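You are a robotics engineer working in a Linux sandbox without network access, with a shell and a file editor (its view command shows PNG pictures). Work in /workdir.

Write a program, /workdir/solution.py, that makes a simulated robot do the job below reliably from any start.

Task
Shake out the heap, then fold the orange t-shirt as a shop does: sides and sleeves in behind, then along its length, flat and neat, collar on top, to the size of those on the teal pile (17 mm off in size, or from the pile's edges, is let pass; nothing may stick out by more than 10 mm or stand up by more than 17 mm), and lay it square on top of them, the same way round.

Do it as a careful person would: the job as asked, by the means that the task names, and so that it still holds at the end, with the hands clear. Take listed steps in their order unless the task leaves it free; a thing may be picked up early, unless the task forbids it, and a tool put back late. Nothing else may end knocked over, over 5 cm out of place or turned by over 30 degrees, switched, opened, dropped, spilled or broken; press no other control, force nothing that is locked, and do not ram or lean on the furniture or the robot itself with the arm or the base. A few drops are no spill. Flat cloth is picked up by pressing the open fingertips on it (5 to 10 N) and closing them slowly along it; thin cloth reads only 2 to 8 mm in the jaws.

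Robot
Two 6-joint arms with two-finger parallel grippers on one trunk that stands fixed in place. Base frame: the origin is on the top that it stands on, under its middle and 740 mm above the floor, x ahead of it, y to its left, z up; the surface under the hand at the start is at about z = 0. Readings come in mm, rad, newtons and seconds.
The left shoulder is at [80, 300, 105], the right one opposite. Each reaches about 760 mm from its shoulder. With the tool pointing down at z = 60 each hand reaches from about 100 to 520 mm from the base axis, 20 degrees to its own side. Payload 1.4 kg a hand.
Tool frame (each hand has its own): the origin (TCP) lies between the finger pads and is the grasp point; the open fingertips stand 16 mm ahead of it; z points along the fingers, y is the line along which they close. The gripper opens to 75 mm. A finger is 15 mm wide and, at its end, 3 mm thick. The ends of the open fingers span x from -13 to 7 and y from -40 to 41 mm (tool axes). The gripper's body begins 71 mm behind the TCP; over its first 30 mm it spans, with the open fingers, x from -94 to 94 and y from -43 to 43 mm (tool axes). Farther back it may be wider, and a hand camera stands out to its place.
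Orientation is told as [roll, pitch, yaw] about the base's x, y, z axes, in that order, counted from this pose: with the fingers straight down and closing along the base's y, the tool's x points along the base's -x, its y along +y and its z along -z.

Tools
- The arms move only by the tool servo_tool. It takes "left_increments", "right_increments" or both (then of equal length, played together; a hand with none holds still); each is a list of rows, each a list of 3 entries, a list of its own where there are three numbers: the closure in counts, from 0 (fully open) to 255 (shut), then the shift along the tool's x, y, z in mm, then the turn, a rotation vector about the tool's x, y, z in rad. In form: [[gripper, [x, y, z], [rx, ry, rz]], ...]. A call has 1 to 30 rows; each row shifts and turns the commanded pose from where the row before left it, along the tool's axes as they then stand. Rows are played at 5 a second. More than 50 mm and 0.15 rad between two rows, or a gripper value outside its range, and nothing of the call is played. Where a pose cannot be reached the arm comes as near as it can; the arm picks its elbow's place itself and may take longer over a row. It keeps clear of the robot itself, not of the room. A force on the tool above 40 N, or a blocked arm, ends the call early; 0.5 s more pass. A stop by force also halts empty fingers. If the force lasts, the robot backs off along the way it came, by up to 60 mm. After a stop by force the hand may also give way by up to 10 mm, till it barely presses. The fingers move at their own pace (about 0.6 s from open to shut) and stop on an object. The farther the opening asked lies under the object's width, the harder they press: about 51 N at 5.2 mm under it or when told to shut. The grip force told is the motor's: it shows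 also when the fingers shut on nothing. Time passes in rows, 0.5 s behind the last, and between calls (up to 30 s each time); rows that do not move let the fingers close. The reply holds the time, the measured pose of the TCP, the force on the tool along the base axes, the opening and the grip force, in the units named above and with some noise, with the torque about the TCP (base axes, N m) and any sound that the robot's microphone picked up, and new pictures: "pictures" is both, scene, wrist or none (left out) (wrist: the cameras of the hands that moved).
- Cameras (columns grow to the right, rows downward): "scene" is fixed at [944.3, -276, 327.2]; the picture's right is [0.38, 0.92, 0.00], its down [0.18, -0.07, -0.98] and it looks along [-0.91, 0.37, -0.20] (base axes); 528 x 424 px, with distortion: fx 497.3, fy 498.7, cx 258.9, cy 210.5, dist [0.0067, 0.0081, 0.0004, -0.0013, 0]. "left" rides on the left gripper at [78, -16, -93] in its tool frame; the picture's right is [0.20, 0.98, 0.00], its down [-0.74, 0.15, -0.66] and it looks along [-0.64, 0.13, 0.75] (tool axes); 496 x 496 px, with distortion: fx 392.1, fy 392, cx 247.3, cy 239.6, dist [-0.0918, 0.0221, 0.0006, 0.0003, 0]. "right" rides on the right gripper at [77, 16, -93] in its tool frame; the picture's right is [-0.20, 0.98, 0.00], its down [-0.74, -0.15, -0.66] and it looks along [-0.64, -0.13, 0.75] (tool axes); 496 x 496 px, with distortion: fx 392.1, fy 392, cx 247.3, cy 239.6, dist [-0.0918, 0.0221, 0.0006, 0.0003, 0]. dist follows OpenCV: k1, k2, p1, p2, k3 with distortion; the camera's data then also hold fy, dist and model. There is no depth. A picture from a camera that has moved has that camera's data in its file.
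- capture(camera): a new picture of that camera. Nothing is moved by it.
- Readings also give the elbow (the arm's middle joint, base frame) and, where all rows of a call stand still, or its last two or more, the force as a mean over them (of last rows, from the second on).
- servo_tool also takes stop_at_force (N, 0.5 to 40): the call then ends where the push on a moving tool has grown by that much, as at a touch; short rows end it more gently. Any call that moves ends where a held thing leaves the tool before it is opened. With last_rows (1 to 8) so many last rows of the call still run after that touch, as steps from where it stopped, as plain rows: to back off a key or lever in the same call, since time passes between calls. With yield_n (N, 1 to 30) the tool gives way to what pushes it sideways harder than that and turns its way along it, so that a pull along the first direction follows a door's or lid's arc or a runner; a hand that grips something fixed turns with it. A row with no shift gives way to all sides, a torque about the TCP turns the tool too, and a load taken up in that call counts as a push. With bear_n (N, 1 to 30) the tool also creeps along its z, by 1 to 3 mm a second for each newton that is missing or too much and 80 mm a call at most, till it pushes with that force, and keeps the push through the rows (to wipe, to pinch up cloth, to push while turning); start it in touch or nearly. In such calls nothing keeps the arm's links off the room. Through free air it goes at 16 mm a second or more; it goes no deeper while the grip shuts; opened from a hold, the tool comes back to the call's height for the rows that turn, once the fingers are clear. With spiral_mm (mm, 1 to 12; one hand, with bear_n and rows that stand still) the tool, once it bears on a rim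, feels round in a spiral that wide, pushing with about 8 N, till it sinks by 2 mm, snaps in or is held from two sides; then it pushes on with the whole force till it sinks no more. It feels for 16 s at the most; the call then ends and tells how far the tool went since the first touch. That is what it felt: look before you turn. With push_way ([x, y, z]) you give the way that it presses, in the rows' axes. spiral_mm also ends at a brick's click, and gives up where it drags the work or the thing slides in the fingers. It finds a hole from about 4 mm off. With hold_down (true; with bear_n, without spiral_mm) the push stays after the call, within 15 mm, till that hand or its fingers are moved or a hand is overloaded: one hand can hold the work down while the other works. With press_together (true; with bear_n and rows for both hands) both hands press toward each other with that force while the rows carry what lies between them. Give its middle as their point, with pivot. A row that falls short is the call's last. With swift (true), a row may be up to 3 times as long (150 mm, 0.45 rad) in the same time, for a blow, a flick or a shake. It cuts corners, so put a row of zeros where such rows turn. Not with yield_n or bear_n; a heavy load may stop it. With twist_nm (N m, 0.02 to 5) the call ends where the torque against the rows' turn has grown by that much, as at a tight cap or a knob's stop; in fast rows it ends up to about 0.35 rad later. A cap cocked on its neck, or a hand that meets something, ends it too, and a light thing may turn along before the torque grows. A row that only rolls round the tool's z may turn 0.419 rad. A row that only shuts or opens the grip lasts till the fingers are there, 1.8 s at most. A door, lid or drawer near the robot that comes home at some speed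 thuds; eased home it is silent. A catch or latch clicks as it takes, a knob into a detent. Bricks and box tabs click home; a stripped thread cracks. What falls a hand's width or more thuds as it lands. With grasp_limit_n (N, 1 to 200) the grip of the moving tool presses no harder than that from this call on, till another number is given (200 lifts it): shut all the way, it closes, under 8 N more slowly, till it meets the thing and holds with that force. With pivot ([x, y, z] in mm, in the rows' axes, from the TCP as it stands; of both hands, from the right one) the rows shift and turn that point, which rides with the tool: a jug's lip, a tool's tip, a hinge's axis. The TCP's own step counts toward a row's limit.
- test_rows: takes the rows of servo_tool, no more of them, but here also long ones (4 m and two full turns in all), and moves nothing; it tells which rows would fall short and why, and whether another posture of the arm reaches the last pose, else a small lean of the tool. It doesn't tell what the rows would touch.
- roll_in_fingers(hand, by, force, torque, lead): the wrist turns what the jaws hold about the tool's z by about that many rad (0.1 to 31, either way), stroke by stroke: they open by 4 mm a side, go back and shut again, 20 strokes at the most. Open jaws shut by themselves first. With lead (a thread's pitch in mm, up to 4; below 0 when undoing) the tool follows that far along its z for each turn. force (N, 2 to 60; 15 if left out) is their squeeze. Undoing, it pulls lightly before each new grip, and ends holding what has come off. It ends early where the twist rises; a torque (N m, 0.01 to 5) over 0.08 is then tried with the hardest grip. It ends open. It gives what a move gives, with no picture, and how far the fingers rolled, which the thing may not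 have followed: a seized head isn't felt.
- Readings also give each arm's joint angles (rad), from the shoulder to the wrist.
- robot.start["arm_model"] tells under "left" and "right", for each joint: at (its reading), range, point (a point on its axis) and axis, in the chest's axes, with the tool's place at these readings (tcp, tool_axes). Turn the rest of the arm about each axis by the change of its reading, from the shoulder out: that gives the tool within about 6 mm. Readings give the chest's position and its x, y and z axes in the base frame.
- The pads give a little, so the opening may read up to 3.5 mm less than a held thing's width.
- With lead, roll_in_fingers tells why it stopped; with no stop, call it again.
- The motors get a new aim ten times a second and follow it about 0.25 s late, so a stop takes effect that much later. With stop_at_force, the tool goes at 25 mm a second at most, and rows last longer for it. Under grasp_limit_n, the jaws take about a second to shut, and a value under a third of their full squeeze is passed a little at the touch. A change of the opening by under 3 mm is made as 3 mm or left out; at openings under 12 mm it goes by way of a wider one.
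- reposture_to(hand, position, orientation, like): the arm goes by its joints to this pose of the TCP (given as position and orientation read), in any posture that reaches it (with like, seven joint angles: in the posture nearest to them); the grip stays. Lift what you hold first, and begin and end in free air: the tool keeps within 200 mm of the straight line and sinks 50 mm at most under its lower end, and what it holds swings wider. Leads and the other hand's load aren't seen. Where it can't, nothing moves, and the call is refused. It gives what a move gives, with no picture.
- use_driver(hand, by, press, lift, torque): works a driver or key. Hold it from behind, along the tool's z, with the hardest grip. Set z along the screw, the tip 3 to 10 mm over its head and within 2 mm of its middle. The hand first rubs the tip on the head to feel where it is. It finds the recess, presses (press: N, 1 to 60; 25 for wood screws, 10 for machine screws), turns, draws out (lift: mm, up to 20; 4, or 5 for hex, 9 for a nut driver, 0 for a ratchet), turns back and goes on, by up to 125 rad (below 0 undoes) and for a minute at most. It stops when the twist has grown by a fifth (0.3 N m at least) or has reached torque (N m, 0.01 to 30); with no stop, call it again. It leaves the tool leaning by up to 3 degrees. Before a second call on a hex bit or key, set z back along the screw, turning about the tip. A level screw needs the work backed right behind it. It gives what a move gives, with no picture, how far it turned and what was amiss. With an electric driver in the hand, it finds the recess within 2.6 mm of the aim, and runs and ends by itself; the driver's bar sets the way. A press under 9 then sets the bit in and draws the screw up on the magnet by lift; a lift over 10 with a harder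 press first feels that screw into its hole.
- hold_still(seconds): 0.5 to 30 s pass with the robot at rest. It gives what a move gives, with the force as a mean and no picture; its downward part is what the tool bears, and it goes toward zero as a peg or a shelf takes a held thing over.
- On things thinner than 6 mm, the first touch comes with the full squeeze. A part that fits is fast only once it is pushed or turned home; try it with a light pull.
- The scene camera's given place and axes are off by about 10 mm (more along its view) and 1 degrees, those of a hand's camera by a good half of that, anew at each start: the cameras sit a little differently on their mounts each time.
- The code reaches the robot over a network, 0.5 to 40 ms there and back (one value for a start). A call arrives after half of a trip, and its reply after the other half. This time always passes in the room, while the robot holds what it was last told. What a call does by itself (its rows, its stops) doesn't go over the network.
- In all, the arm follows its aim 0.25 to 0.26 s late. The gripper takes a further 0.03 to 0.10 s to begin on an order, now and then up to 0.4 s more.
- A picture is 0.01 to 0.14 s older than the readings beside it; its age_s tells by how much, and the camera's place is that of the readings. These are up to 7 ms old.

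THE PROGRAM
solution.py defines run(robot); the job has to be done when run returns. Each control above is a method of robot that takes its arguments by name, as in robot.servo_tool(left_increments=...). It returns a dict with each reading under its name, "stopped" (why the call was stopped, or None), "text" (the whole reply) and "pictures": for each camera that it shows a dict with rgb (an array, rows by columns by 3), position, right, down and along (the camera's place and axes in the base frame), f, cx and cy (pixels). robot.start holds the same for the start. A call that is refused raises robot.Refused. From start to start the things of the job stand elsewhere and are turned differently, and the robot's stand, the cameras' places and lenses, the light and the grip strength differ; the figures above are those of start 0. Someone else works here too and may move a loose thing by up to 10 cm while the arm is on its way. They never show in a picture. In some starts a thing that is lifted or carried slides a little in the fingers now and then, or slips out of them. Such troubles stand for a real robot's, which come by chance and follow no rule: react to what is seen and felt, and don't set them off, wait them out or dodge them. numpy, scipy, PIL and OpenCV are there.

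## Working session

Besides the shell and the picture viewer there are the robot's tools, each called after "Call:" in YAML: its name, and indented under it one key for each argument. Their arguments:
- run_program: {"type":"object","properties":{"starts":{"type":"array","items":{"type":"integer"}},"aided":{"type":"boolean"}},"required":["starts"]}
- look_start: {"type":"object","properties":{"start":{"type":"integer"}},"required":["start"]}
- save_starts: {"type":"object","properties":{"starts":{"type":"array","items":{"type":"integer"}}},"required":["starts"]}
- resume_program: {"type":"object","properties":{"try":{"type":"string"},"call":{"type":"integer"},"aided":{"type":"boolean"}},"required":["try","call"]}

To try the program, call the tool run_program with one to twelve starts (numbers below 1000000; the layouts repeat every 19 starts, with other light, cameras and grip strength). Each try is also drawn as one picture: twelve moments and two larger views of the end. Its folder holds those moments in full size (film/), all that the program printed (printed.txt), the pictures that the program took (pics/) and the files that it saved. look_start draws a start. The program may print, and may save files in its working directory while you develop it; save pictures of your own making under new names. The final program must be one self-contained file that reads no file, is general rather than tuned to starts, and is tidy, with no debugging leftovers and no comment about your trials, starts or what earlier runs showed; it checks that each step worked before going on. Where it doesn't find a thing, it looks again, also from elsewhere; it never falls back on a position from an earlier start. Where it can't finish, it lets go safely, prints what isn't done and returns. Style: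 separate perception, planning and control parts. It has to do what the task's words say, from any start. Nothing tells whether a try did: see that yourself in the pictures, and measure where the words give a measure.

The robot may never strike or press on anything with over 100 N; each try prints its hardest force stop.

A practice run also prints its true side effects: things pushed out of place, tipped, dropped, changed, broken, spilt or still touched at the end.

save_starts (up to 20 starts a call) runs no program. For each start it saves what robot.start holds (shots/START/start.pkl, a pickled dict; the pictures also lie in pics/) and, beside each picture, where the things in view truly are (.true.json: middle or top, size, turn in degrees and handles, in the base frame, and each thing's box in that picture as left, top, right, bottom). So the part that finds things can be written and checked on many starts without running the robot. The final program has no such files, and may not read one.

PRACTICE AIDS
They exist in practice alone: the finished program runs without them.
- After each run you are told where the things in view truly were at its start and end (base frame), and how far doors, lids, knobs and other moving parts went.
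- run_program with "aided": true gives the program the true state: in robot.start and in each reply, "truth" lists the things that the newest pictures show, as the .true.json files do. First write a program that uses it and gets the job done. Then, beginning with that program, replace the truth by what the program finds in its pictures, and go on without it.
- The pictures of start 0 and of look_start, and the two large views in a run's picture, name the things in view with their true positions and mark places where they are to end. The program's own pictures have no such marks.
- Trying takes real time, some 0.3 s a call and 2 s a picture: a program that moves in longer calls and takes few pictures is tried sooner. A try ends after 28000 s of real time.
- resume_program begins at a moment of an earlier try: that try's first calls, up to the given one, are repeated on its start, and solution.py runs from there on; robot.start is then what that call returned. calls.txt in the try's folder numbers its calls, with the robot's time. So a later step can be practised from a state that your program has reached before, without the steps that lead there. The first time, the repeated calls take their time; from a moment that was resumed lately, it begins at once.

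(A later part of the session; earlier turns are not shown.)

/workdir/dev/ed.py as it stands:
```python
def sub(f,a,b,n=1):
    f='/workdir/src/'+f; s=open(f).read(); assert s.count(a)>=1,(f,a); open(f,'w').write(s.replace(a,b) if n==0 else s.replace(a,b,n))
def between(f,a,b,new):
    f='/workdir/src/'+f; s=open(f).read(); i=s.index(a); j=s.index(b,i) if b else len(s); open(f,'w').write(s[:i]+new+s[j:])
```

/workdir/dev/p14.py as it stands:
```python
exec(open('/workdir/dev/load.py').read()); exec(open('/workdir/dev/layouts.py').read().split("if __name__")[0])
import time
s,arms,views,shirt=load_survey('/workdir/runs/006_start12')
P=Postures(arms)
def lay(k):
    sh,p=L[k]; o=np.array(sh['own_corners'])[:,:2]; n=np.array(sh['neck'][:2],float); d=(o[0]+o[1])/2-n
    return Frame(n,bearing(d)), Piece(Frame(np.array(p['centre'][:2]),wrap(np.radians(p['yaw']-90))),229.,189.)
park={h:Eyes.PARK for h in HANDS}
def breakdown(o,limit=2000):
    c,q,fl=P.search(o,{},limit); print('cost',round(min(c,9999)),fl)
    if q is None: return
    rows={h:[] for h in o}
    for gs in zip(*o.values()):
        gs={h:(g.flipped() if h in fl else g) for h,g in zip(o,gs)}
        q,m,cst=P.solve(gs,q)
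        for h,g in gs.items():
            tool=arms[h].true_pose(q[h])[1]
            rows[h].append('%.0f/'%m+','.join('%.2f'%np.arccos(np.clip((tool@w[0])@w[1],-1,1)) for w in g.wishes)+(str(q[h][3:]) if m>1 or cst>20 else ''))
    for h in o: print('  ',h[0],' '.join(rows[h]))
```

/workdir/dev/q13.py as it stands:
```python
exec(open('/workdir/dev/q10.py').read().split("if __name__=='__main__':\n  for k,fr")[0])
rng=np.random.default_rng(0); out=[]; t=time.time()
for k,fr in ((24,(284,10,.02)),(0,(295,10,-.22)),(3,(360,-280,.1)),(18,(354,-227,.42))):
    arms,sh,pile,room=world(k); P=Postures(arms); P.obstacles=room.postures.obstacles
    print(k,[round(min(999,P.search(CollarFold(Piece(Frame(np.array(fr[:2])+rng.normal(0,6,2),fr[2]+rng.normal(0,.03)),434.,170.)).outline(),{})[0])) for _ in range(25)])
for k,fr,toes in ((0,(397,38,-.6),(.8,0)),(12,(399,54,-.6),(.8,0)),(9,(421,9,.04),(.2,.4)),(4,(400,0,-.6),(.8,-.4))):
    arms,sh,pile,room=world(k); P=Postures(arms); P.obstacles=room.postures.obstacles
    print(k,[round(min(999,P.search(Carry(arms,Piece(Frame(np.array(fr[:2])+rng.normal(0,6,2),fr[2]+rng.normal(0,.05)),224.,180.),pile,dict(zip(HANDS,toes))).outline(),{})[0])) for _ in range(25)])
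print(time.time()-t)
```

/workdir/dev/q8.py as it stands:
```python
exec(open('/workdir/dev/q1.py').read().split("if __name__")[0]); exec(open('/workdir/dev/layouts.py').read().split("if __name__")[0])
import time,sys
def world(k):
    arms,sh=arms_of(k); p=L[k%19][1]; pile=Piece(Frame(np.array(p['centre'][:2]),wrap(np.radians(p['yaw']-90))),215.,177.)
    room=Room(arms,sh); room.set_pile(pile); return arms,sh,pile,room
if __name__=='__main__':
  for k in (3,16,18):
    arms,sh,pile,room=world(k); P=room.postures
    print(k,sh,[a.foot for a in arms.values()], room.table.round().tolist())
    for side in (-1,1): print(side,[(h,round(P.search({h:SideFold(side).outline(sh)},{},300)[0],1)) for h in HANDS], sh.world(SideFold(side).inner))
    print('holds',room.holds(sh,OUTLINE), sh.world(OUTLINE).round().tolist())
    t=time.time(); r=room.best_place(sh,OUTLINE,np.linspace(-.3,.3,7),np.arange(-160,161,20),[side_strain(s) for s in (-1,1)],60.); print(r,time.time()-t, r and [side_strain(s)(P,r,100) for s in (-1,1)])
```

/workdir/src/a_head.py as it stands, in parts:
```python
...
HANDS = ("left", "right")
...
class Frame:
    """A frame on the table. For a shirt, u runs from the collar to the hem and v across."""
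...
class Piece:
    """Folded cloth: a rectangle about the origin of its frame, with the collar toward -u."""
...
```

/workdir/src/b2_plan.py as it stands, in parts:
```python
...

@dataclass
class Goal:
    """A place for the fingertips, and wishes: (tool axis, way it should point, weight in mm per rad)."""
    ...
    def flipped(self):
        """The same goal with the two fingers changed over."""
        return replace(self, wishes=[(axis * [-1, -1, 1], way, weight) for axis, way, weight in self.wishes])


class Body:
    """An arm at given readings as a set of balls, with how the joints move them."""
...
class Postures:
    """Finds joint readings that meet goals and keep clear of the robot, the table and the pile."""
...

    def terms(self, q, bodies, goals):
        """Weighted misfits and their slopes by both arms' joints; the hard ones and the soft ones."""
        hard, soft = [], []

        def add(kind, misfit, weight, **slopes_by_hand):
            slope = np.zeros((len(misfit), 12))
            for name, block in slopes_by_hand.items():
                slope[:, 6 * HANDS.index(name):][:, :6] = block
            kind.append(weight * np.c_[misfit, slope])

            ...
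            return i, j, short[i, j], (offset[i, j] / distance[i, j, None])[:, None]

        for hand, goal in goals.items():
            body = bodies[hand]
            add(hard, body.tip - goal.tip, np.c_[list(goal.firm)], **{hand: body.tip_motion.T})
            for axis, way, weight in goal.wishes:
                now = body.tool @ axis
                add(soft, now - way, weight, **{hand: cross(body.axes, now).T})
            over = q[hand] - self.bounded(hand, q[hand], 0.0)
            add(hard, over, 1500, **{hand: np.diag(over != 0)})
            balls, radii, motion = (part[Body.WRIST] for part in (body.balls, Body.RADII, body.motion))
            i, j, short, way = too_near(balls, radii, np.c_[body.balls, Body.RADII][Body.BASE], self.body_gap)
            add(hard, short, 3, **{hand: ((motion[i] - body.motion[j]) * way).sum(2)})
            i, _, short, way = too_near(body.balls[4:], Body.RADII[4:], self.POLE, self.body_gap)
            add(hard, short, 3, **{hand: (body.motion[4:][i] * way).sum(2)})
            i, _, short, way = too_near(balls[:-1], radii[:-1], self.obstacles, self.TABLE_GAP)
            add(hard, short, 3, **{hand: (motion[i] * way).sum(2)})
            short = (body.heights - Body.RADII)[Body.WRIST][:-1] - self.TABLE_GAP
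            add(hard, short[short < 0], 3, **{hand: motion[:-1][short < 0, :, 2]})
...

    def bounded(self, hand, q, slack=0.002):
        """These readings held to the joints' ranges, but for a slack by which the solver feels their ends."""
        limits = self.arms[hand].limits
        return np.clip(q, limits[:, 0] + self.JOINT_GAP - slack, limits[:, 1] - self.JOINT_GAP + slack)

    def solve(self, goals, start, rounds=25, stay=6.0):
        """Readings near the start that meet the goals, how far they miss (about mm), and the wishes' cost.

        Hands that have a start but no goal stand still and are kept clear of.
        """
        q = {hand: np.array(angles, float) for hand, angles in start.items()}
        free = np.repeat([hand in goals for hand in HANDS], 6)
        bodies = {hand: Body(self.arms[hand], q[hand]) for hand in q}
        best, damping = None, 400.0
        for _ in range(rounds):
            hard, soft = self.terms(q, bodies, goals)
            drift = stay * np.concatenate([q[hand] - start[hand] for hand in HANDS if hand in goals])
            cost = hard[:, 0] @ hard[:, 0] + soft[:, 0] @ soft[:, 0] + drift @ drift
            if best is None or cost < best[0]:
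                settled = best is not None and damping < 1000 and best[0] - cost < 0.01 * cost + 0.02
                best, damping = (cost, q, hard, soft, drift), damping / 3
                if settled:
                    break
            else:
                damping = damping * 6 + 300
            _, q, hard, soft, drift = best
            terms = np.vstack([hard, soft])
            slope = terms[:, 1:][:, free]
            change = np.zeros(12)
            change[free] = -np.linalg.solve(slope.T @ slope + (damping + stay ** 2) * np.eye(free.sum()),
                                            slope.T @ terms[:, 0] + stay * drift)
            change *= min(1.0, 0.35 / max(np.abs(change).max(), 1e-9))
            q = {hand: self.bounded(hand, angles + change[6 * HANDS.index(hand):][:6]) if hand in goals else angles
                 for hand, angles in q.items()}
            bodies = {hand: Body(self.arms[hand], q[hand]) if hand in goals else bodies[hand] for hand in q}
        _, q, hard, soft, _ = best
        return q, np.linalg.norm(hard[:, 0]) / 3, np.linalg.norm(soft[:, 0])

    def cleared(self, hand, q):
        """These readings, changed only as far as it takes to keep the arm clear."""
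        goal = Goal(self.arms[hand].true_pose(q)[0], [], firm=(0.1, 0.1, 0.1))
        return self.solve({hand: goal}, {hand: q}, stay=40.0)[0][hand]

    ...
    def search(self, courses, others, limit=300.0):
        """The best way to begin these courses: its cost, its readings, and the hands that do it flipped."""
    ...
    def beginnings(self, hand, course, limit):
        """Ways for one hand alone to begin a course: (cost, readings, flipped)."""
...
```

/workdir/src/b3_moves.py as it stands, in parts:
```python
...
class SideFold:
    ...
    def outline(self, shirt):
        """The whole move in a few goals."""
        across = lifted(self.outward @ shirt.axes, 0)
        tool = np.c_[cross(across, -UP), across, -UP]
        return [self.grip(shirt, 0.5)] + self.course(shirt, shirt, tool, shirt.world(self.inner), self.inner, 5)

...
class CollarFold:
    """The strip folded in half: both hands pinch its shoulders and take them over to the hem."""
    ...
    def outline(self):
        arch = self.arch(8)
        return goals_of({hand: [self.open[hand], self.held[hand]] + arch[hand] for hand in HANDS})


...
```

```bash
cd /workdir && cat src/b_percept.py
```

```text
# ---------------------------------------------------------------- perception

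# Half of the garment's pattern in its own frame, from the hem's corner to the back of the neck.
PATTERN = np.array([[434.5, 166.5], [168, 166.5], [186, 204], [97, 261], [84, 252],
                    [33, 162], [-5, 67.5], [-16.5, 54.5], [-5.5, 33]])
FOLDED_HALF = np.vstack([[[434.5, 87], [3, 87]], PATTERN[-3:]])
CLOTH_Z, PILE_TOP = 3.0, 42.0
SEEN_TIPS = np.array([[3.5, -40.5, 18.0], [3.5, 40.5, 18.0]])    # the open tips' corners, tool axes
HIDDEN, TABLE, ORANGE, TEAL = range(4)


def shirt_outline(folded=()):
    """The shirt's outline with these of its sides (1 toward +v, -1 toward -v) folded in."""
    plus, minus = (FOLDED_HALF if side in folded else PATTERN for side in (1, -1))
    return np.vstack([plus, [[0, 0]], minus[::-1] * [1, -1]])


OUTLINE = shirt_outline()


def grown(mask, pixels):
    return cv2.dilate(mask.astype(np.uint8), np.ones((2 * pixels + 1,) * 2, np.uint8)) > 0


def cleaned(mask, pixels):
    return cv2.morphologyEx(mask.astype(np.uint8), cv2.MORPH_OPEN, np.ones((pixels, pixels), np.uint8)) > 0


def largest_patch(mask):
    """The largest patch of a mask, its holes filled."""
    contours, _ = cv2.findContours(np.uint8(cleaned(mask, 3)), cv2.RETR_EXTERNAL, cv2.CHAIN_APPROX_NONE)
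    patch = np.zeros(mask.shape, np.uint8)
    if contours:
        cv2.drawContours(patch, [max(contours, key=cv2.contourArea)], -1, 1, -1)
    return patch > 0


def classify(rgb):
    """Label each pixel by its colour; the robot's dark parts hide what lies behind them."""
    image = cv2.GaussianBlur(rgb.astype(np.float32), (0, 0), 0.8)
    red, green, blue = np.moveaxis(image, 2, 0)
    total = image.sum(2) + 15
    orange = cleaned(((red - blue) / total > 0.24) & (red > 55), 3)
    teal = cleaned((np.minimum(green, blue + 6) - red) / total > 0.12, 3)
    dark = cleaned((image.max(2) < 75) & ~orange & ~teal, 5)
    labels = np.full(red.shape, TABLE, np.uint8)
    labels[dark] = HIDDEN
    labels[teal] = TEAL
    labels[orange] = ORANGE
    return labels


class View:
    """One picture, and the way between its pixels and the room."""

    def __init__(self, picture, arm=None, q=None):
        self.rgb, self.arm = picture["rgb"], arm
        self.lens = np.array([[picture["f"], 0, picture["cx"]], [0, picture["fy"], picture["cy"]], [0, 0, 1]])
        self.distortion = np.array(picture["dist"], float)
        axes = np.c_[picture["right"], picture["down"], picture["along"]]
        self.given = np.array(picture["position"], float), Rotation.from_matrix(axes).as_matrix()
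        self.posture = arm.posture(q) if arm else None
        self.labels = classify(self.rgb)

    def on_mount(self, errors):
        place, axes = self.given
        return place + axes @ errors[6:9], axes @ turn(errors[9:12])

    def camera(self, errors=None):
        """The camera's place and axes, with the arm's errors taken out."""
        if self.arm is None:
            return self.given
        errors = self.arm.errors if errors is None else errors
        rotation, shift = self.arm.correction(self.posture, errors)
        place, axes = self.on_mount(errors)
        return rotation @ place + shift, rotation @ axes

    def rays(self, pixels):
        flat = cv2.undistortPoints(np.float64(pixels).reshape(-1, 1, 2), self.lens, self.distortion)
        return np.c_[flat.reshape(-1, 2), np.ones(len(pixels))]

    def ground(self, pixels, z):
        place, axes = self.camera()
        rays = self.rays(pixels) @ axes.T
        return place[:2] + rays[:, :2] * (z - place[2]) / np.minimum(rays[:, 2:], -0.02)

    def pixels(self, points):
        """Where points of the room show; those out of the lens's field fall far outside."""
        place, axes = self.camera()
        local = (points - place) @ axes
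        flat = local[..., :2] / np.maximum(local[..., 2:], 1.0)
        square = np.minimum((flat * flat).sum(-1, keepdims=True), 1.5)
        flat = flat * (1 + self.distortion[0] * square + self.distortion[1] * square * square)
        flat[local[..., 2] < 1] = -9
        return np.float32(np.clip(flat, -9, 9) * self.lens[[0, 1], [0, 1]] + self.lens[:2, 2])

    def sample(self, image, points, smooth=False):
        return cv2.remap(image, self.pixels(points), None, cv2.INTER_LINEAR if smooth else cv2.INTER_NEAREST)

    def hide_links(self, joints, radius=60.0):
        """Blank what a chain of links may cover, but for cloth that plainly shows there."""
        place, axes = self.camera()
        points = np.vstack([np.linspace(a, b, 12) for a, b in zip(joints, joints[1:])])
        cover = np.zeros_like(self.labels)
        for pixel, depth in zip(self.pixels(points), (points - place) @ axes[:, 2]):
            if depth > 40:
                cv2.circle(cover, (int(pixel[0]), int(pixel[1])), int(self.lens[0, 0] * radius / depth), 1, -1)
        self.labels[(cover > 0) & (self.labels == TABLE)] = HIDDEN

    def outline(self, label, step=4, beside=(TABLE,)):
        """Pixels on the edge of a thing, where only the given things lie beside it."""
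        unsure = grown(~np.isin(self.labels, (label, *beside)), 6)
        unsure[:3] = unsure[-3:] = unsure[:, :3] = unsure[:, -3:] = True
        contours, _ = cv2.findContours(np.uint8(self.labels == label), cv2.RETR_EXTERNAL, cv2.CHAIN_APPROX_NONE)
        pixels = np.vstack([np.zeros((0, 2), int)] + [c[::step, 0] for c in contours if cv2.contourArea(c) > 600])
        return pixels[~unsure[pixels[:, 1], pixels[:, 0]]]


def find_fingers(views):
    """The open gripper's mask in a hand's pictures: it is dark in all of them. Also its two tips."""
    bright = np.percentile([cv2.GaussianBlur(v.rgb, (0, 0), 1).max(2) for v in views], 85, axis=0)
    count, parts, stats, _ = cv2.connectedComponentsWithStats(np.uint8(bright < 0.6 * np.median(bright[:130])))
    low = stats[:, cv2.CC_STAT_TOP] + stats[:, cv2.CC_STAT_HEIGHT] > 0.85 * len(bright)
    mask = np.isin(parts, [k for k in range(1, count) if low[k] and stats[k, cv2.CC_STAT_AREA] > 3000])
    tips = []
    for first, last in ((60, 250), (280, 440)):
        rows, columns = np.nonzero(mask[:, first:last])
        if len(rows) == 0:
            return mask, None
        tips.append([first + columns[rows <= rows.min() + 3].mean(), rows.min()])
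    return mask, np.array(tips)


class TopView:
    """The table seen from above, put together from several views for a plane at height z."""

    def __init__(self, views, frame, u_range, v_range, z, cell=2.0):
        self.frame, self.cell = frame, cell
        self.u, self.v = np.arange(*u_range, cell), np.arange(*v_range, cell)
        self.uv = np.stack(np.meshgrid(self.u, self.v, indexing="ij"), -1)
        points = np.dstack([frame.world(self.uv), np.full(self.uv.shape[:2], z)])
        votes = np.zeros((4, *self.uv.shape[:2]))
        colour = np.zeros(points.shape)
        for view in views:
            labels = view.sample(view.labels, points)
            ray = points - view.camera()[0]
            weight = (labels != HIDDEN) * (ray[..., 2] ** 2 / (ray * ray).sum(2)) ** 8
            colour += weight[..., None] * view.sample(view.rgb, points, smooth=True)
            for label in (TABLE, ORANGE, TEAL):
                votes[label] += weight * (labels == label)
        self.labels = votes.argmax(0)
        self.rgb = np.uint8(colour / np.maximum(votes.sum(0), 1e-30)[..., None])

    def blob(self, label):
        return largest_patch(self.labels == label)


def footprint(views, frame, label, heights, reach=(200, 180), cell=1.5):
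    """The points of the frame that a thing covers: at one of these heights, no view sees past it there."""
    uv = np.stack(np.meshgrid(*(np.arange(-half, half, cell) for half in reach), indexing="ij"), -1)
    covered = np.zeros(uv.shape[:2], bool)
    for z in heights:
        points = np.dstack([frame.world(uv), np.full(covered.shape, z)])
        labels = np.array([view.sample(view.labels, points) for view in views])
        covered |= (labels == label).any(0) & ((labels == label) | (labels == HIDDEN)).all(0)
    return uv[largest_patch(covered)]


def height_map(views, frame, heights, reach=(125, 105), cell=1.5):
    """Points on the orange cloth's top, as (u, v, z): at each, the height at which the views' grain agrees best."""
    def blurred(image, pixels):
        return cv2.GaussianBlur(image, (0, 0), pixels)

    uv = np.stack(np.meshgrid(*(np.arange(-half, half, cell) for half in reach), indexing="ij"), -1)
    masks, grains, scores = [np.float32(view.labels == ORANGE) for view in views], [], []
    for view, mask in zip(views, masks):
        shade = np.log(view.rgb[..., :2].sum(2, dtype=np.float32) + 10) * mask
        fine, coarse = (blurred(shade, pixels) / (blurred(mask, pixels) + 1e-6) for pixels in (0.9, 5))
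        grains.append(fine - coarse)
    for z in heights:
        points = np.dstack([frame.world(uv), np.full(uv.shape[:2], z)])
        samples = [(view.sample(grain, points, smooth=True), view.sample(mask, points))
                   for view, grain, mask in zip(views, grains, masks)]
        score, weight = 0.0, 0.3
        for (first, in_first), (second, in_second) in itertools.combinations(samples, 2):
            both, joint, one, two = (blurred(in_first * in_second * image, 7 / cell)
                                     for image in (1, first * second, first * first, second * second))
            score, weight = score + both * joint / np.sqrt(one * two + 1e-12), weight + both
        scores.append(score / weight)
    sure = cleaned(np.max(scores, 0) > 0.35, 5)
    return np.dstack([uv, cv2.medianBlur(np.float32(heights[np.argmax(scores, 0)]), 5)])[sure]


def peaks(points, lowest, apart):
    """The highest of the points, each so far from those before it, down to this height."""
    found = []
    while len(points) and points[:, 2].max() > lowest:
        found.append(points[points[:, 2].argmax()])
        points = points[np.linalg.norm(points[:, :2] - found[-1][:2], axis=1) > apart]
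    return np.reshape(found, (-1, 3))


def whole_table(views, z):
    return TopView(views, Frame(np.zeros(2), 0.0), (-50, 900), (-850, 850), z, cell=5.0)


def match_outline(top, outline, angles):
    """The frame in which an outline best covers the orange; the share of the orange that agrees, and of the outline."""
    blob = top.blob(ORANGE)
    if blob.sum() * top.cell ** 2 < 10000:
        return None, 0.0, 0.0
    score = np.float32(blob) - np.float32((top.labels != HIDDEN) & ~blob)
    half = int(330 / top.cell)
    score = np.pad(score, half)
    middle, best = (outline.min(0) + outline.max(0)) / 2, (-np.inf, None, 0)
    for angle in angles:
        shape, turned = np.zeros((2 * half + 1,) * 2, np.float32), Frame(np.zeros(2), angle)
        corners = turned.world(outline - middle) / top.cell + half
        cv2.fillPoly(shape, [np.int32(np.round(corners[:, ::-1]))], 1.0)
        _, value, _, (column, row) = cv2.minMaxLoc(cv2.matchTemplate(score, shape, cv2.TM_CCORR))
        if value > best[0]:
            best = value, Frame(top.frame.world(top.uv[row, column]) - turned.world(middle), angle), shape.sum()
    return best[1], best[0] / blob.sum(), best[0] / best[2]


def slopes(function, values, indices=None):
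    """Jacobian by small steps."""
    base = function(values)
    result = np.zeros((len(base), len(values)))
    for k in range(len(values)) if indices is None else indices:
        result[:, k] = (function(values + 1e-5 * (np.arange(len(values)) == k)) - base) / 1e-5
    return base, result


def calibrate(arms, views, tips, shirt):
    """Fit both arms' errors and the shirt's frame so that all views show the flat shirt's pattern.

    The fingertips in the pictures tie each camera to its hand, and the hands are true at their
    start pose. In each view the joints may stand a little off, by their play.
    Returns the shirt's frame and the median misfit in mm.
    """
    edges = [(hand, view, view.outline(ORANGE)) for hand in HANDS for view in views if view.arm is arms[hand]]
    edges = [(hand, view, view.rays(pixels)) for hand, view, pixels in edges if len(pixels) > 10]
    size, plays = len(Arm.SPREAD), slice(2 * len(Arm.SPREAD), -3)
    span = {hand: slice(k * size, (k + 1) * size) for k, hand in enumerate(HANDS)}
    spread = np.r_[Arm.SPREAD, Arm.SPREAD, np.zeros(6 * len(edges)), 100, 100, 1]
    state = usual = np.r_[Arm.USUAL, Arm.USUAL, np.zeros(6 * len(edges)), shirt.origin, shirt.angle]
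    misfit = [np.array([np.inf])]
    for round_ in range(14 if edges else 0):
        play = state[plays].reshape(-1, 6)
        spread[plays] = np.repeat(np.sqrt(Arm.PLAY ** 2 + 0.5 * (play ** 2).mean(1)), 6)
        normal, gradient = np.diag(spread ** -2.0), (state - usual) / spread ** 2
        shirt, misfit = Frame(state[-3:-1], state[-1]), []

        def add(hand, residual, by_errors, weight=1.0, by_shirt=0.0, view_number=None):
            jacobian = np.zeros((len(residual), len(state)))
            jacobian[:, span[hand]], jacobian[:, -3:] = by_errors, by_shirt
            if view_number is not None:
                jacobian[:, plays][:, 6 * view_number:][:, :6] = by_errors[:, :6]
            normal[:] += (jacobian.T * weight) @ jacobian
            gradient[:] += jacobian.T @ (weight * residual)

        for number, (hand, view, rays) in enumerate(edges):
            errors = state[span[hand]] + np.r_[play[number], np.zeros(size - 6)]
            place, axes = view.camera(errors)

            def twist(other_errors):
                moved, turned = view.camera(other_errors)
                return np.r_[(turned @ axes.T)[[2, 0, 1], [1, 2, 0]], moved]

            rays = rays @ axes.T
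            depth = (CLOTH_Z - place[2]) / np.minimum(rays[:, 2], -0.05)
            reach = rays * depth[:, None]
            uv = shirt.local(reach + place)
            residual, outward, distance = nearest_edge(uv, OUTLINE)
            across = outward @ shirt.axes
            pull = np.c_[across, -(across * rays[:, :2]).sum(1) / np.minimum(rays[:, 2], -0.05)]
            noise = np.hypot(0.7, depth / view.lens[0, 0] * np.linalg.norm(pull, axis=1))
            weight = min(1, 25 / len(rays)) / (noise ** 2 + (distance / max(1.5, 20 * 0.6 ** round_)) ** 2)
            add(hand, residual, np.c_[cross(reach, pull), pull] @ slopes(twist, errors)[1], weight,
                np.c_[-across, outward[:, 0] * uv[:, 1] - outward[:, 1] * uv[:, 0]], number)
            misfit.append(distance)
        for hand, arm in arms.items():
            view = next(v for v in views if v.arm is arm)
            tcp, tool, _, _ = arm.chain(view.posture[0])

            def tip_misfit(errors):
                place, axes = view.on_mount(errors)
                local = (SEEN_TIPS @ tool.T + tcp - place) @ axes
                return (local / local[:, 2:] - view.rays(tips[hand]))[:, :2].ravel() * view.lens[0, 0] / 2

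            def start_misfit(errors):
                rotation, shift = arm.correction(arm.posture(arm.home), errors)
                return (rotation @ arm.tcp + shift - arm.tcp) / 2

            add(hand, *slopes(start_misfit, state[span[hand]]))
            if tips[hand] is not None:
                add(hand, *slopes(tip_misfit, state[span[hand]], range(6, 12)))
        state = state - np.linalg.solve(normal, gradient)
    for hand in HANDS:
        arms[hand].errors = state[span[hand]]
    return Frame(state[-3:-1], state[-1]), float(np.median(np.concatenate(misfit)))


def find_part(views, frame, anchor, radius, search, swing, z=CLOTH_Z, cell=2.0):
    """The frame in which the pattern round the anchor fits what shows near there, and the share that agrees."""
    around = Frame(frame.world(anchor), frame.angle)
    half, wide = int(radius / cell), int(search / cell)
    span = (-(half + wide) * cell, (half + wide + 0.5) * cell)
    top = TopView(views, around, span, span, z, cell)
    seen = np.float32(top.labels == ORANGE) - np.float32(np.isin(top.labels, (TABLE, TEAL)))
    offsets = top.uv[wide:-wide, wide:-wide]
    away = np.linalg.norm(top.uv[half:-half, half:-half], axis=2) / search
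    best = -np.inf, frame, 0.0
    for angle in np.linspace(-swing, swing, 2 * int(swing / 0.04) + 1):
        corners = Frame(np.zeros(2), angle).world(OUTLINE - anchor) / cell + half
        inside = np.zeros(offsets.shape[:2], np.uint8)
        cv2.fillPoly(inside, [np.int32(np.round(corners[:, ::-1] * 16))], 1, shift=4)
        depth = cell * (cv2.distanceTransform(inside, cv2.DIST_L2, 3) + cv2.distanceTransform(1 - inside, cv2.DIST_L2, 3))
        shape = np.float32((2.0 * inside - 1) * np.exp(-depth / 12) * (np.linalg.norm(offsets, axis=2) < radius))
        agree = cv2.matchTemplate(seen, shape, cv2.TM_CCORR)
        known = cv2.matchTemplate(np.abs(seen), np.abs(shape), cv2.TM_CCORR)
        score = (agree / np.abs(shape).sum() - 4 * (known - agree) / np.abs(shape).sum()
                 - 0.04 * away ** 2 - 0.02 * (angle / swing) ** 2)
        row, column = np.unravel_index(score.argmax(), score.shape)
        if score[row, column] > best[0]:
            turned = Frame(np.zeros(2), frame.angle + angle)
            place = around.world(top.uv[row + half, column + half]) - turned.world(anchor)
            best = score[row, column], Frame(place, turned.angle), agree[row, column] / np.abs(shape).sum()
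    return best[1:]


def edge_points(views, z, label=ORANGE):
    """Where a thing's outline lies in the room, if it is at height z."""
    outlines = [(view, view.outline(label, 3)) for view in views]
    return np.vstack([np.zeros((0, 2))] + [view.ground(pixels, z) for view, pixels in outlines if len(pixels)])


def refit(views, frame, folded=()):
    """Fit the shirt's frame closely to its outline; the folded sides, which lie less exactly, count little."""
    points, outline = edge_points(views, CLOTH_Z), shirt_outline(folded)
    for scale in (20, 12, 8, 5, 3, 2, 2):
        uv = frame.local(points)
        residual, outward, distance = nearest_edge(uv, outline)
        loose = (np.abs(uv[:, 1]) > 58) & np.isin(np.sign(uv[:, 1]), folded)
        weight = np.where(loose, 0.03 / (1 + (distance / 15) ** 2) ** 2, 1 / (1 + (distance / scale) ** 2) ** 2)
        slope = np.c_[outward, outward[:, 1] * uv[:, 0] - outward[:, 0] * uv[:, 1]]
        step = np.linalg.solve((slope.T * weight) @ slope + np.diag([1, 1, 1e4]), slope.T @ (weight * residual))
        frame = frame.at(step[:2], step[2])
    return frame


def cloth_points(views, frame, z):
    """The points about a frame that the orange cloth covers, if its edges are at height z."""
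    top = TopView(views, frame, (-300, 520), (-300, 300), z)
    return frame.world(top.uv[top.blob(ORANGE)])


def side_edges(points, frame, stations):
    """How far the points reach toward -v and +v at each of these values of u."""
    uv = frame.local(points)
    cuts = [uv[np.abs(uv[:, 0] - u) < 5, 1] for u in stations]
    return np.array([[cut.min(), cut.max()] if len(cut) else [0.0, 0.0] for cut in cuts])


def fit_piece(points, angle):
    """The rectangle, at about this angle, whose sides follow those of the points and whose ends bound them."""
    frame = Frame(points.mean(0), angle)
    for _ in range(3):
        first, last = np.percentile(frame.local(points)[:, 0], [0.1, 99.5])
        stations = first + (last - first) * np.linspace(0.14, 0.88, 15)
        edges = side_edges(points, frame, stations)
        slope, offset = np.polyfit(stations - (first + last) / 2, edges.mean(1), 1)
        frame = frame.at([(first + last) / 2, offset], np.arctan(slope))
    return Piece(frame, last - first, float(np.median(edges[:, 1] - edges[:, 0])))


def rough_pile(views):
    """Where the teal pile about lies, with its long axis; which end has the collars is left open."""
    top = whole_table(views, PILE_TOP - 10)
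    points = np.float32(top.uv[top.blob(TEAL)])
    if len(points) * top.cell ** 2 < 10000:
        return None
    centre, size, degrees = cv2.minAreaRect(points)
    return Frame(np.array(centre), np.radians(degrees + 90 * (size[1] > size[0])))


def fit_pile(views, frame):
    """The pile's top shirt, from views over its corners. Its collar end is hollow between the neck's points."""
    points = frame.world(footprint(views, frame, TEAL, np.arange(PILE_TOP - 14, PILE_TOP, 4)))
    if len(points) < 5000:
        return None
    pile = min((fit_piece(points, frame.angle + angle) for angle in (0, np.pi / 2)), key=lambda piece: piece.width)
    uv = pile.frame.local(points)
    middle, flanks = uv[np.abs(uv[:, 1]) < 20, 0], uv[np.abs(np.abs(uv[:, 1]) - 52) < 12, 0]
    collar_ahead = flanks.max() - middle.max() > middle.min() - flanks.min()
    return replace(pile, frame=Frame(pile.frame.origin, wrap(pile.frame.angle + np.pi * collar_ahead)))
```

```bash
cd /workdir && cat dev/q10.py dev/q1.py dev/layouts.py && python3 dev/layouts.py && timeout 500 python3 dev/q13.py
```

```text
exec(open('/workdir/dev/q8.py').read().split("if __name__=='__main__':\n  for k in (3")[0])
exec('def breakdown'+open('/workdir/dev/p14.py').read().split('def breakdown')[1])
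if __name__=='__main__':
  for k,fr in ((24,(284,10,.02)),(0,(295,10,-.22)),(3,(360,-280,.1)),(3,(340,-220,.3)),(3,(353,-284,.14)),(16,(346,-188,-.2)),(18,(354,-227,.42))):
    arms,sh,pile,room=world(k); P=room.postures
    for H,B in ((105,40),(185,30)):
        CollarFold.HEIGHT,CollarFold.BEYOND=H,B
        print(k,fr,H,end=' '); breakdown(CollarFold(Piece(Frame(np.array(fr[:2],float),fr[2]),434.,170.)).outline())
exec(open('/workdir/dev/load.py').read())
np.set_printoptions(precision=2)
def arms_of(k):
    s,e,sh,f=pickle.load(open(f'/workdir/cache/{k}.pkl','rb'))
    arms={h:Arm(s['arm_model'][h],np.array(s['chest position'])) for h in HANDS}
    for h in HANDS: arms[h].errors=e[h]
    return arms,Frame(*sh)
if __name__=='__main__':
  for k,strip in ((14,Piece(Frame(np.array([297,-31.]),.04),431,182)),(6,Piece(Frame(np.array([313,-39.]),-.11),430,186)),(17,Piece(Frame(np.array([294,-4.]),-.04),435,182))):
    arms,_=arms_of(k); P=Postures(arms)
    c,q,fl=P.search(CollarFold(strip).outline(),{})
    print(k,c,fl)
    for h in HANDS:
        b=Body(arms[h],q[h]); print(h,q[h],b.tip, 'tool x',b.tool[:,0])
        if h=='left': print(np.c_[b.balls,Body.RADII].round()[[3,7,8,11,12,13,14,15,16,17,18,19]].astype(int).tolist())
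  print(arms['left'].limits)
import json,glob,numpy as np
L={}
for s in range(19):
    th={}
    for f in glob.glob(f'/workdir/shots/{s}/pics/*.true.json'):
        t=json.load(open(f)); t=t['things'] if isinstance(t,dict) else t
        for x in t: th[(x['name'],round(x['centre'][2]/10))]=x
    sh=[x for k,x in th.items() if 'orange' in k[0]]; pl=sorted([x for k,x in th.items() if 'teal' in k[0]],key=lambda x:-x['centre'][2])
    L[s]=(sh[0] if sh else None,pl[0] if pl else None)
if __name__=='__main__':
  for s,(sh,p) in L.items():
    o=np.array(sh['own_corners'])[:,:2]; n=np.array(sh['neck'][:2]); d=(o[0]+o[1])/2-n; a=np.degrees(np.arctan2(d[1],d[0]))
    out=f'{s:2d} neck {n} ang {a:5.0f}'
    if p:
        c=np.array(p['centre'][:2]); y=np.radians(p['yaw']-90); e=np.array([np.cos(y),np.sin(y)]); w=np.array([-e[1],e[0]])
        for F in ([60,300],[60,-300]):
            out+=f" | pile {c} {p['yaw']-90:4.0f}" if F[1]>0 else ' | R'
            out+=' collar %3.0f fold %3.0f left %3.0f right %3.0f'%tuple(np.linalg.norm(q-F) for q in (c-114*e,c+114*e,c+94*w,c-94*w))
    print(out)
 0 neck [88. 53.] ang   -12 | pile [335. 462.]  -14 collar 251 fold 408 left 391 right 262 | R collar 807 fold 830 left 904 right 717
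 1 neck [ 99. -95.] ang     3 | pile [360. 358.]  -18 collar 213 fold 409 left 361 right 273 | R collar 719 fold 745 left 817 right 630
 2 neck [ 85. -32.] ang     2 | pile [337. 416.]  -14 collar 220 fold 398 left 364 right 255 | R collar 762 fold 790 left 861 right 675
 3 neck [ 256. -502.] ang    45 | pile [250.  57.]   42 collar 336 fold 321 left 215 right 402 | R collar 300 fold 513 left 445 right 383
 4 neck [ 88. -35.] ang     1 | pile [257. 483.]  -19 collar 238 fold 338 left 355 right 191 | R collar 825 fold 806 left 901 right 714
 5 neck [74.  0.] ang     2 | pile [352. 366.]    2 collar 189 fold 412 left 330 right 297 | R collar 686 fold 783 left 813 right 644
 6 neck [ 94. -74.] ang     0 | pile [396. 424.]   -1 collar 255 fold 466 left 402 right 336 | R collar 759 fold 851 left 885 right 713
 7 neck [73. 37.] ang    -5 | pile [357. 452.]  -11 collar 254 fold 429 left 399 right 285 | R collar 796 fold 837 left 901 right 716
 8 neck [98. 29.] ang    -9 | pile [388. 449.]  -24 collar 297 fold 444 left 435 right 297 | R collar 826 fold 825 left 912 right 724
 9 neck [75. 24.] ang    -4 | pile [272. 439.]   35 collar 140 fold 367 left 268 right 273 | R collar 684 fold 860 left 831 right 713
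10 neck [  95. -104.] ang     9 | pile [302. 387.]  -27 collar 197 fold 345 left 332 right 199 | R collar 752 fold 722 left 822 right 635
11 neck [ 98. -86.] ang    -0 | pile [375. 354.]   20 collar 208 fold 432 left 317 right 349 | R collar 649 fold 811 left 794 right 664
12 neck [92. 14.] ang    -6 | pile [400. 511.]  -17 collar 336 fold 483 left 475 right 335 | R collar 875 fold 898 left 973 right 786
13 neck [102. -46.] ang    -5 | pile [292. 377.]  -12 collar 157 fold 348 left 303 right 213 | R collar 711 fold 738 left 809 right 622
14 neck [ 131. -165.] ang     3 | pile [386. 287.]    8 collar 215 fold 439 left 323 right 355 | R collar 610 fold 746 left 749 right 599
15 neck [ 83. -57.] ang     4 | pile [339. 419.]   32 collar 192 fold 416 left 303 right 331 | R collar 683 fold 865 left 831 right 719
16 neck [ 354. -511.] ang    58 | pile [219.  76.]   60 collar 338 fold 250 left 193 right 362 | R collar 295 fold 522 left 430 right 407
17 neck [79. -3.] ang     1 | pile [344. 417.]  -18 collar 232 fold 401 left 375 right 256 | R collar 772 fold 787 left 865 right 677
18 neck [ 343. -491.] ang    55 | pile [215.  96.]   41 collar 287 fold 273 left 163 right 350 | R collar 329 fold 529 left 476 right 391
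24 [15, 19, 19, 19, 21, 17, 18, 16, 27, 20, 31, 16, 18, 15, 27, 15, 17, 17, 17, 24, 16, 28, 16, 19, 14]
0 [26, 44, 32, 30, 24, 45, 28, 32, 29, 25, 27, 42, 29, 25, 29, 31, 32, 37, 27, 37, 30, 70, 30, 34, 26]
3 [71, 74, 133, 68, 70, 71, 74, 131, 72, 141, 71, 71, 128, 71, 73, 74, 71, 70, 72, 69, 72, 72, 170, 76, 70]
18 [67, 64, 63, 62, 62, 66, 65, 65, 63, 66, 66, 75, 64, 65, 64, 69, 62, 65, 67, 64, 65, 64, 63, 64, 65]
0 [32, 36, 32, 32, 32, 32, 32, 32, 32, 32, 32, 32, 32, 32, 32, 32, 32, 32, 32, 32, 32, 32, 32, 32, 32]
12 [40, 35, 35, 42, 35, 40, 40, 43, 42, 35, 35, 40, 40, 40, 35, 35, 35, 35, 35, 35, 35, 35, 35, 35, 35]
9 [35, 28, 29, 28, 34, 32, 28, 40, 28, 40, 28, 28, 38, 33, 38, 34, 36, 30, 31, 28, 29, 28, 28, 28, 35]
4 [52, 54, 73, 46, 46, 63, 46, 59, 49, 46, 44, 49, 67, 64, 49, 63, 66, 54, 45, 52, 56, 44, 46, 48, 55]
69.74429392814636
```

```bash
cd /workdir && cat dev/p14.py | sed -n '/def breakdown/,$p' | head -40; cat dev/q12.py; cat dev/load.py; cat > dev/q14.py <<'EOF'
exec(open('/workdir/dev/q10.py').read().split("if __name__=='__main__':\n  for k,fr")[0])
rng=np.random.default_rng(0)
arms,sh,pile,room=world(3); P=Postures(arms); P.obstacles=room.postures.obstacles
for fr in [(360,-280,.1)]*14:
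    o=CollarFold(Piece(Frame(np.array(fr[:2])+rng.normal(0,6,2),fr[2]+rng.normal(0,.03)),434.,170.)).outline()
    c,q,fl=P.search(o,{})
    o={h:[g.flipped() if h in fl else g for g in o[h]] for h in o}
    row=[]; qs=[]
    for goals in zip(*o.values()):
        q,m,cc=P.solve(dict(zip(o,goals)),q); row.append((round(m,1),round(cc))); qs.append(q)
    print(round(c),fl,row)
    if c>100 or _ if 0 else c>100:
        for q in qs: print('    ',q['left'],q['right'])
EOF
python3 dev/q14.py | sed 's/np.float64//g'
```

```text
def breakdown(o,limit=2000):
    c,q,fl=P.search(o,{},limit); print('cost',round(min(c,9999)),fl)
    if q is None: return
    rows={h:[] for h in o}
    for gs in zip(*o.values()):
        gs={h:(g.flipped() if h in fl else g) for h,g in zip(o,gs)}
        q,m,cst=P.solve(gs,q)
        for h,g in gs.items():
            tool=arms[h].true_pose(q[h])[1]
            rows[h].append('%.0f/'%m+','.join('%.2f'%np.arccos(np.clip((tool@w[0])@w[1],-1,1)) for w in g.wishes)+(str(q[h][3:]) if m>1 or cst>20 else ''))
    for h in o: print('  ',h[0],' '.join(rows[h]))
exec(open('/workdir/dev/q10.py').read().split("if __name__=='__main__':\n  for k,fr")[0])
arms,sh,pile,room=world(0); P=room.postures; o=CollarFold(Piece(Frame(np.array([295,10.]),-.22),434.,170.)).outline()
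B={h:P.beginnings(h,o[h],2000) for h in HANDS}; print({h:[(round(c),f) for c,q,f in b] for h,b in B.items()})
q={h:B[h][0][1] for h in HANDS}
for gs in zip(*o.values()):
    q,m,c=P.solve(dict(zip(HANDS,gs)),q); print(q['left'],q['right'],round(m),round(c))
q={'left':B['left'][0][1]}
for g in o['left']:
    q,m,c=P.solve({'left':g},q); print(q['left'],round(m),round(c))
import sys,pickle,os
src=''.join(open('/workdir/src/'+f).read() for f in('a_head.py','b_percept.py','b2_plan.py','b3_moves.py','b4_room.py','c_control.py'))
exec(src)
np.set_printoptions(precision=1, suppress=True, linewidth=200)
def load_survey(run):
    s,V,e,sh,f=pickle.load(open(run+'/survey.pkl','rb'))
    arms={h:Arm(s['arm_model'][h],np.array(s['chest position'])) for h in HANDS}
    for h in HANDS: arms[h].errors=e[h]
    views=[]
    for rgb,lab,lens,dist,given,post,h in V:
        v=View.__new__(View);v.rgb,v.labels,v.lens,v.distortion,v.given,v.posture,v.arm=rgb,lab,lens,dist,given,post,arms[h];views.append(v)
    return s,arms,views,Frame(*sh)
71 ['right'] [((0.2), 5), ((0.0), 1), ((0.1), 6), ((0.2), 11), ((0.2), 16), ((0.4), 24), ((1.0), 29), ((0.3), 25), ((0.9), 22), ((2.4), 48)]
71 ['right'] [((0.2), 5), ((0.0), 1), ((0.1), 6), ((0.2), 11), ((0.2), 16), ((0.4), 24), ((1.0), 29), ((0.3), 25), ((0.9), 22), ((2.4), 48)]
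73 ['right'] [((0.0), 0), ((0.0), 0), ((0.1), 4), ((0.1), 10), ((0.2), 14), ((0.4), 22), ((0.9), 26), ((0.3), 23), ((1.0), 22), ((2.4), 49)]
69 ['right'] [((0.2), 5), ((0.0), 1), ((0.1), 6), ((0.2), 11), ((0.2), 15), ((0.3), 24), ((0.8), 28), ((0.5), 25), ((0.8), 21), ((2.3), 46)]
68 ['right'] [((0.1), 1), ((0.0), 0), ((0.1), 5), ((0.2), 10), ((0.2), 14), ((0.3), 22), ((0.6), 26), ((0.3), 23), ((0.7), 19), ((2.3), 45)]
70 ['right'] [((0.1), 4), ((0.0), 0), ((0.1), 6), ((0.2), 11), ((0.2), 15), ((0.4), 23), ((0.8), 28), ((0.4), 24), ((0.9), 21), ((2.4), 47)]
72 ['right'] [((0.0), 1), ((0.0), 0), ((0.1), 5), ((0.2), 10), ((0.2), 14), ((0.4), 23), ((0.9), 27), ((0.3), 23), ((0.9), 22), ((2.4), 48)]
73 ['right'] [((0.1), 4), ((0.0), 0), ((0.1), 6), ((0.1), 11), ((0.2), 16), ((0.4), 24), ((0.4), 29), ((0.3), 25), ((1.0), 24), ((2.4), 49)]
73 ['right'] [((0.0), 0), ((0.0), 0), ((0.1), 5), ((0.1), 10), ((0.2), 14), ((0.4), 23), ((0.9), 27), ((0.3), 23), ((0.9), 22), ((2.4), 49)]
138 [] [((0.1), 4), ((0.0), 1), ((0.3), 19), ((0.9), 46), ((1.2), 73), ((1.1), 96), ((1.0), 108), ((0.6), 117), ((2.1), 20), ((0.1), 16)]
     [ 1.4   0.58  1.58  0.42  1.41 -1.62] [-0.97  0.02  2.38  1.28  1.28  1.96]
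     [ 1.43  0.52  1.66  0.31  1.5  -1.58] [-0.96  0.1   2.28  1.41  1.28  1.96]
     [ 1.4   0.44  1.71  0.19  1.49 -1.21] [-1.2  -0.02  2.41  1.44  0.98  1.96]
     [ 1.28  0.38  1.74  0.08  1.39 -0.88] [-1.16  0.05  2.43  1.44  0.68  1.96]
     [ 1.09  0.39  1.73 -0.04  1.22 -0.57] [-0.93  0.3   2.3   1.44  0.36  1.96]
     [ 0.89  0.5   1.66 -0.19  1.01 -0.23] [-0.71  0.53  2.07  1.44  0.13  1.96]
     [ 0.74  0.69  1.4  -0.1   0.88 -0.03] [-0.56  0.73  1.7   1.44  0.13  1.96]
     [0.64 0.92 1.06 0.03 0.8  0.2 ] [-0.47  0.96  1.32  1.44  0.13  1.96]
     [0.57 1.16 0.74 0.14 0.78 0.62] [-0.41  1.1   0.86  1.03  0.21 -0.39]
     [0.55 1.31 0.59 0.19 0.77 1.03] [-0.39  1.29  0.55  1.21  0.34 -0.15]
70 ['right'] [((0.1), 3), ((0.0), 0), ((0.1), 6), ((0.2), 11), ((0.2), 15), ((0.3), 23), ((0.8), 28), ((0.4), 24), ((0.8), 21), ((2.4), 46)]
72 ['right'] [((0.1), 3), ((0.0), 0), ((0.1), 6), ((0.2), 11), ((0.2), 15), ((0.4), 24), ((1.0), 28), ((0.4), 25), ((0.9), 22), ((2.4), 48)]
70 ['right'] [((0.2), 5), ((0.1), 2), ((0.1), 6), ((0.2), 11), ((0.2), 16), ((0.4), 24), ((0.9), 29), ((0.3), 25), ((0.9), 22), ((2.4), 47)]
86 ['right'] [((0.2), 7), ((0.1), 4), ((0.1), 7), ((0.2), 12), ((0.2), 17), ((0.4), 26), ((3.7), 31), ((0.7), 27), ((1.0), 25), ((2.4), 50)]
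```

```bash
cd /workdir && cat > dev/q14.py <<'EOF'
exec(open('/workdir/dev/q10.py').read().split("if __name__=='__main__':\n  for k,fr")[0])
rng=np.random.default_rng(0)
arms,sh,pile,room=world(3); P=Postures(arms); P.obstacles=room.postures.obstacles
for n,fr in enumerate([(360,-280,.1)]*30):
    o=CollarFold(Piece(Frame(np.array(fr[:2])+rng.normal(0,6,2),fr[2]+rng.normal(0,.03)),434.,170.)).outline()
    c,q,fl=P.search(o,{})
    if c>80 or n==0:
        print(n,round(c),fl)
        for c,q,f in P.beginnings('right',o['right'],5000):
            print('  option',round(c),f)
            if f:
              q={'right':q}
              for g in o['right']:
                q,m,cc=P.solve({'right':g.flipped() if f else g},q); print('     ',q['right'],round(m,1),round(cc))
EOF
python3 dev/q14.py | sed 's/np.float64//g'
```

```text
0 71 ['right']
  option 130 False
  option 71 True
      [-0.61  0.23  2.11  1.26  1.21 -0.83] 0.0 0
      [-0.65  0.28  2.03  1.38  1.15 -0.9 ] 0.0 0
      [-0.76  0.25  1.99  1.44  1.05 -0.57] 0.1 6
      [-0.75  0.24  1.9   1.44  0.98 -0.1 ] 0.2 11
      [-0.63  0.34  1.71  1.44  0.97  0.44] 0.2 16
      [-0.52  0.48  1.49  1.44  0.98  0.93] 0.4 24
      [-0.48  0.7   1.27  1.44  0.78  1.27] 1.0 29
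      [-0.46  0.99  1.12  1.44  0.36  1.63] 0.3 25
      [-0.41  1.13  0.89  1.44  0.41  1.96] 0.9 22
      [-0.37  1.17  0.74  1.44  0.66  1.96] 2.3 48
9 138 []
  option 129 False
  option 69 True
      [-0.63  0.21  2.14  1.26  1.21 -0.83] 0.0 0
      [-0.67  0.26  2.06  1.37  1.16 -0.9 ] 0.0 0
      [-0.79  0.23  2.01  1.44  1.05 -0.58] 0.1 6
      [-0.77  0.22  1.92  1.44  0.98 -0.11] 0.2 11
      [-0.65  0.32  1.74  1.44  0.97  0.43] 0.2 15
      [-0.53  0.46  1.52  1.44  0.98  0.92] 0.4 24
      [-0.49  0.68  1.3   1.44  0.79  1.26] 0.8 28
      [-0.47  0.97  1.15  1.44  0.38  1.62] 0.3 25
      [-0.42  1.1   0.94  1.44  0.41  1.96] 0.9 21
      [-0.38  1.15  0.79  1.44  0.66  1.96] 2.3 46
13 86 ['right']
  option 129 False
  option 72 True
      [-0.61  0.29  2.04  1.28  1.22 -0.85] 0.0 0
      [-0.65  0.34  1.96  1.41  1.16 -0.92] 0.0 0
      [-0.76  0.28  1.94  1.44  1.04 -0.58] 0.1 7
      [-0.74  0.28  1.84  1.44  0.98 -0.1 ] 0.2 12
      [-0.62  0.37  1.66  1.44  0.99  0.43] 0.2 17
      [-0.5   0.5   1.43  1.44  1.01  0.92] 0.4 26
      [-0.47  0.72  1.21  1.44  0.82  1.26] 0.5 31
      [-0.45  1.03  1.06  1.44  0.33  1.66] 0.3 27
      [-0.4   1.16  0.81  1.44  0.41  1.96] 1.0 25
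      [-0.36  1.21  0.67  1.44  0.66  1.96] 2.3 50
23 136 ['left', 'right']
  option 223 False
  option 67 True
      [-0.64  0.19  2.16  1.26  1.22 -0.86] 0.0 0
      [-0.68  0.25  2.08  1.38  1.17 -0.92] 0.0 0
      [-0.8   0.2   2.04  1.44  1.06 -0.6 ] 0.1 7
      [-0.78  0.2   1.95  1.44  0.99 -0.12] 0.2 11
      [-0.65  0.3   1.77  1.44  0.98  0.41] 0.2 16
      [-0.53  0.44  1.54  1.44  0.99  0.9 ] 0.3 24
      [-0.48  0.66  1.33  1.44  0.81  1.24] 0.7 28
      [-0.47  0.94  1.19  1.44  0.4   1.6 ] 0.3 25
      [-0.42  1.08  0.99  1.44  0.4   1.96] 0.8 20
      [-0.38  1.13  0.84  1.44  0.66  1.96] 2.2 45
26 129 []
  option 150 False
  option 172 True
      [-0.57  0.19  2.16  1.23  1.19 -0.77] 0.0 0
      [-0.61  0.24  2.09  1.35  1.13 -0.85] 0.0 0
      [-0.72  0.24  2.02  1.44  1.04 -0.54] 0.1 5
      [-0.71  0.24  1.93  1.44  0.96 -0.07] 0.2 10
      [-0.61  0.33  1.74  1.44  0.94  0.45] 0.2 14
      [-0.5   0.48  1.52  1.44  0.93  0.94] 0.4 22
      [-0.48  0.7   1.29  1.44  0.73  1.17] 12.5 28
      [-0.44  0.99  1.13  1.44  0.35  1.63] 0.2 23
      [-0.39  1.12  0.9   1.44  0.41  1.96] 0.9 21
      [-0.35  1.17  0.75  1.44  0.66  1.96] 2.3 48
```

```bash
cd /workdir && cp -r src src_bak_ctx9 && cat > /tmp/e.py <<'EOF'
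exec(open('/workdir/dev/ed.py').read())
sub('b2_plan.py','''            over = q[hand] - self.bounded(hand, q[hand], 0.0)
            add(hard, over, 1500, **{hand: np.diag(over != 0)})
''','')
sub('b2_plan.py','def terms(self, q, bodies, goals):','def terms(self, bodies, goals):')
between('b2_plan.py','    def bounded(self, hand','    def cleared(','''    def solve(self, goals, start, rounds=25, stay=6.0):
        """Readings near the start that meet the goals, how far they miss (about mm), and the wishes' cost.

        Hands that have a start but no goal stand still and are kept clear of.
        """
        moving = [hand for hand in HANDS if hand in goals]
        columns = 1 + np.flatnonzero(np.repeat([hand in goals for hand in HANDS], 6))
        low, high = (np.vstack([self.arms[hand].limits for hand in moving]) + [self.JOINT_GAP, -self.JOINT_GAP]).T
        first = np.concatenate([start[hand] for hand in moving])
        bodies = {hand: Body(self.arms[hand], q) for hand, q in start.items() if hand not in goals}
        q, best, damping = np.clip(first, low, high), None, 400.0
        for _ in range(rounds):
            bodies.update({hand: Body(self.arms[hand], part) for hand, part in zip(moving, q.reshape(-1, 6))})
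            hard, soft = self.terms(bodies, goals)
            cost = hard[:, 0] @ hard[:, 0] + soft[:, 0] @ soft[:, 0] + stay ** 2 * (q - first) @ (q - first)
            if best is None or cost < best[0]:
                settled = best is not None and damping < 1000 and best[0] - cost < 0.01 * cost + 0.02
                best, damping = (cost, q, hard, soft), damping / 3
                if settled:
                    break
            else:
                damping = damping * 6 + 300
            _, q, hard, soft = best
            terms = np.vstack([hard, soft])
            slope = terms[:, columns]
            change = bounded_step(slope.T @ slope + (damping + stay ** 2) * np.eye(len(q)),
                                  slope.T @ terms[:, 0] + stay ** 2 * (q - first), low - q, high - q)
            q = q + change * min(1.0, 0.35 / max(np.abs(change).max(), 1e-9))
        _, q, hard, soft = best
        return {**start, **dict(zip(moving, q.reshape(-1, 6)))}, np.linalg.norm(hard[:, 0]) / 3, np.linalg.norm(soft[:, 0])

''')
sub('b2_plan.py','''@dataclass
class Goal:''','''def bounded_step(normal, gradient, low, high):
    """The step toward a quadratic cost's minimum; one by one, parts that would pass a bound are held at it."""
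    step, free = np.zeros(len(gradient)), np.ones(len(gradient), bool)
    while free.any():
        step[free] = -np.linalg.solve(normal[free][:, free], gradient[free] + normal[free][:, ~free] @ step[~free])
        over = np.maximum(low - step, step - high)
        if over.max() <= 0:
            break
        worst = over.argmax()
        step[worst], free[worst] = np.clip(step[worst], low[worst], high[worst]), False
    return step


@dataclass
class Goal:''')
EOF
python3 /tmp/e.py && timeout 500 python3 dev/q13.py
```

```text
24 [15, 15, 18, 17, 42, 17, 30, 15, 18, 16, 31, 16, 15, 14, 26, 15, 26, 16, 17, 22, 15, 30, 16, 17, 14]
0 [26, 44, 32, 29, 24, 45, 27, 32, 28, 25, 26, 42, 29, 24, 28, 31, 32, 37, 26, 37, 29, 42, 29, 34, 25]
3 [70, 70, 71, 67, 70, 71, 73, 71, 72, 72, 70, 70, 70, 70, 72, 73, 70, 70, 72, 69, 71, 71, 71, 75, 70]
18 [66, 63, 62, 62, 61, 66, 64, 64, 62, 65, 65, 76, 63, 64, 63, 68, 62, 64, 66, 63, 64, 63, 62, 63, 64]
0 [32, 32, 32, 32, 32, 32, 32, 32, 32, 32, 32, 32, 32, 32, 32, 32, 32, 32, 32, 32, 32, 32, 32, 32, 32]
12 [35, 35, 35, 35, 35, 35, 35, 35, 35, 35, 35, 35, 35, 35, 35, 35, 35, 35, 35, 35, 35, 35, 35, 35, 35]
9 [35, 28, 29, 28, 34, 31, 28, 39, 28, 40, 28, 28, 38, 33, 38, 34, 36, 30, 31, 28, 29, 28, 28, 28, 34]
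4 [51, 53, 73, 45, 45, 63, 45, 58, 48, 46, 44, 49, 66, 64, 48, 63, 66, 53, 44, 51, 55, 44, 46, 47, 54]
59.17775321006775
```

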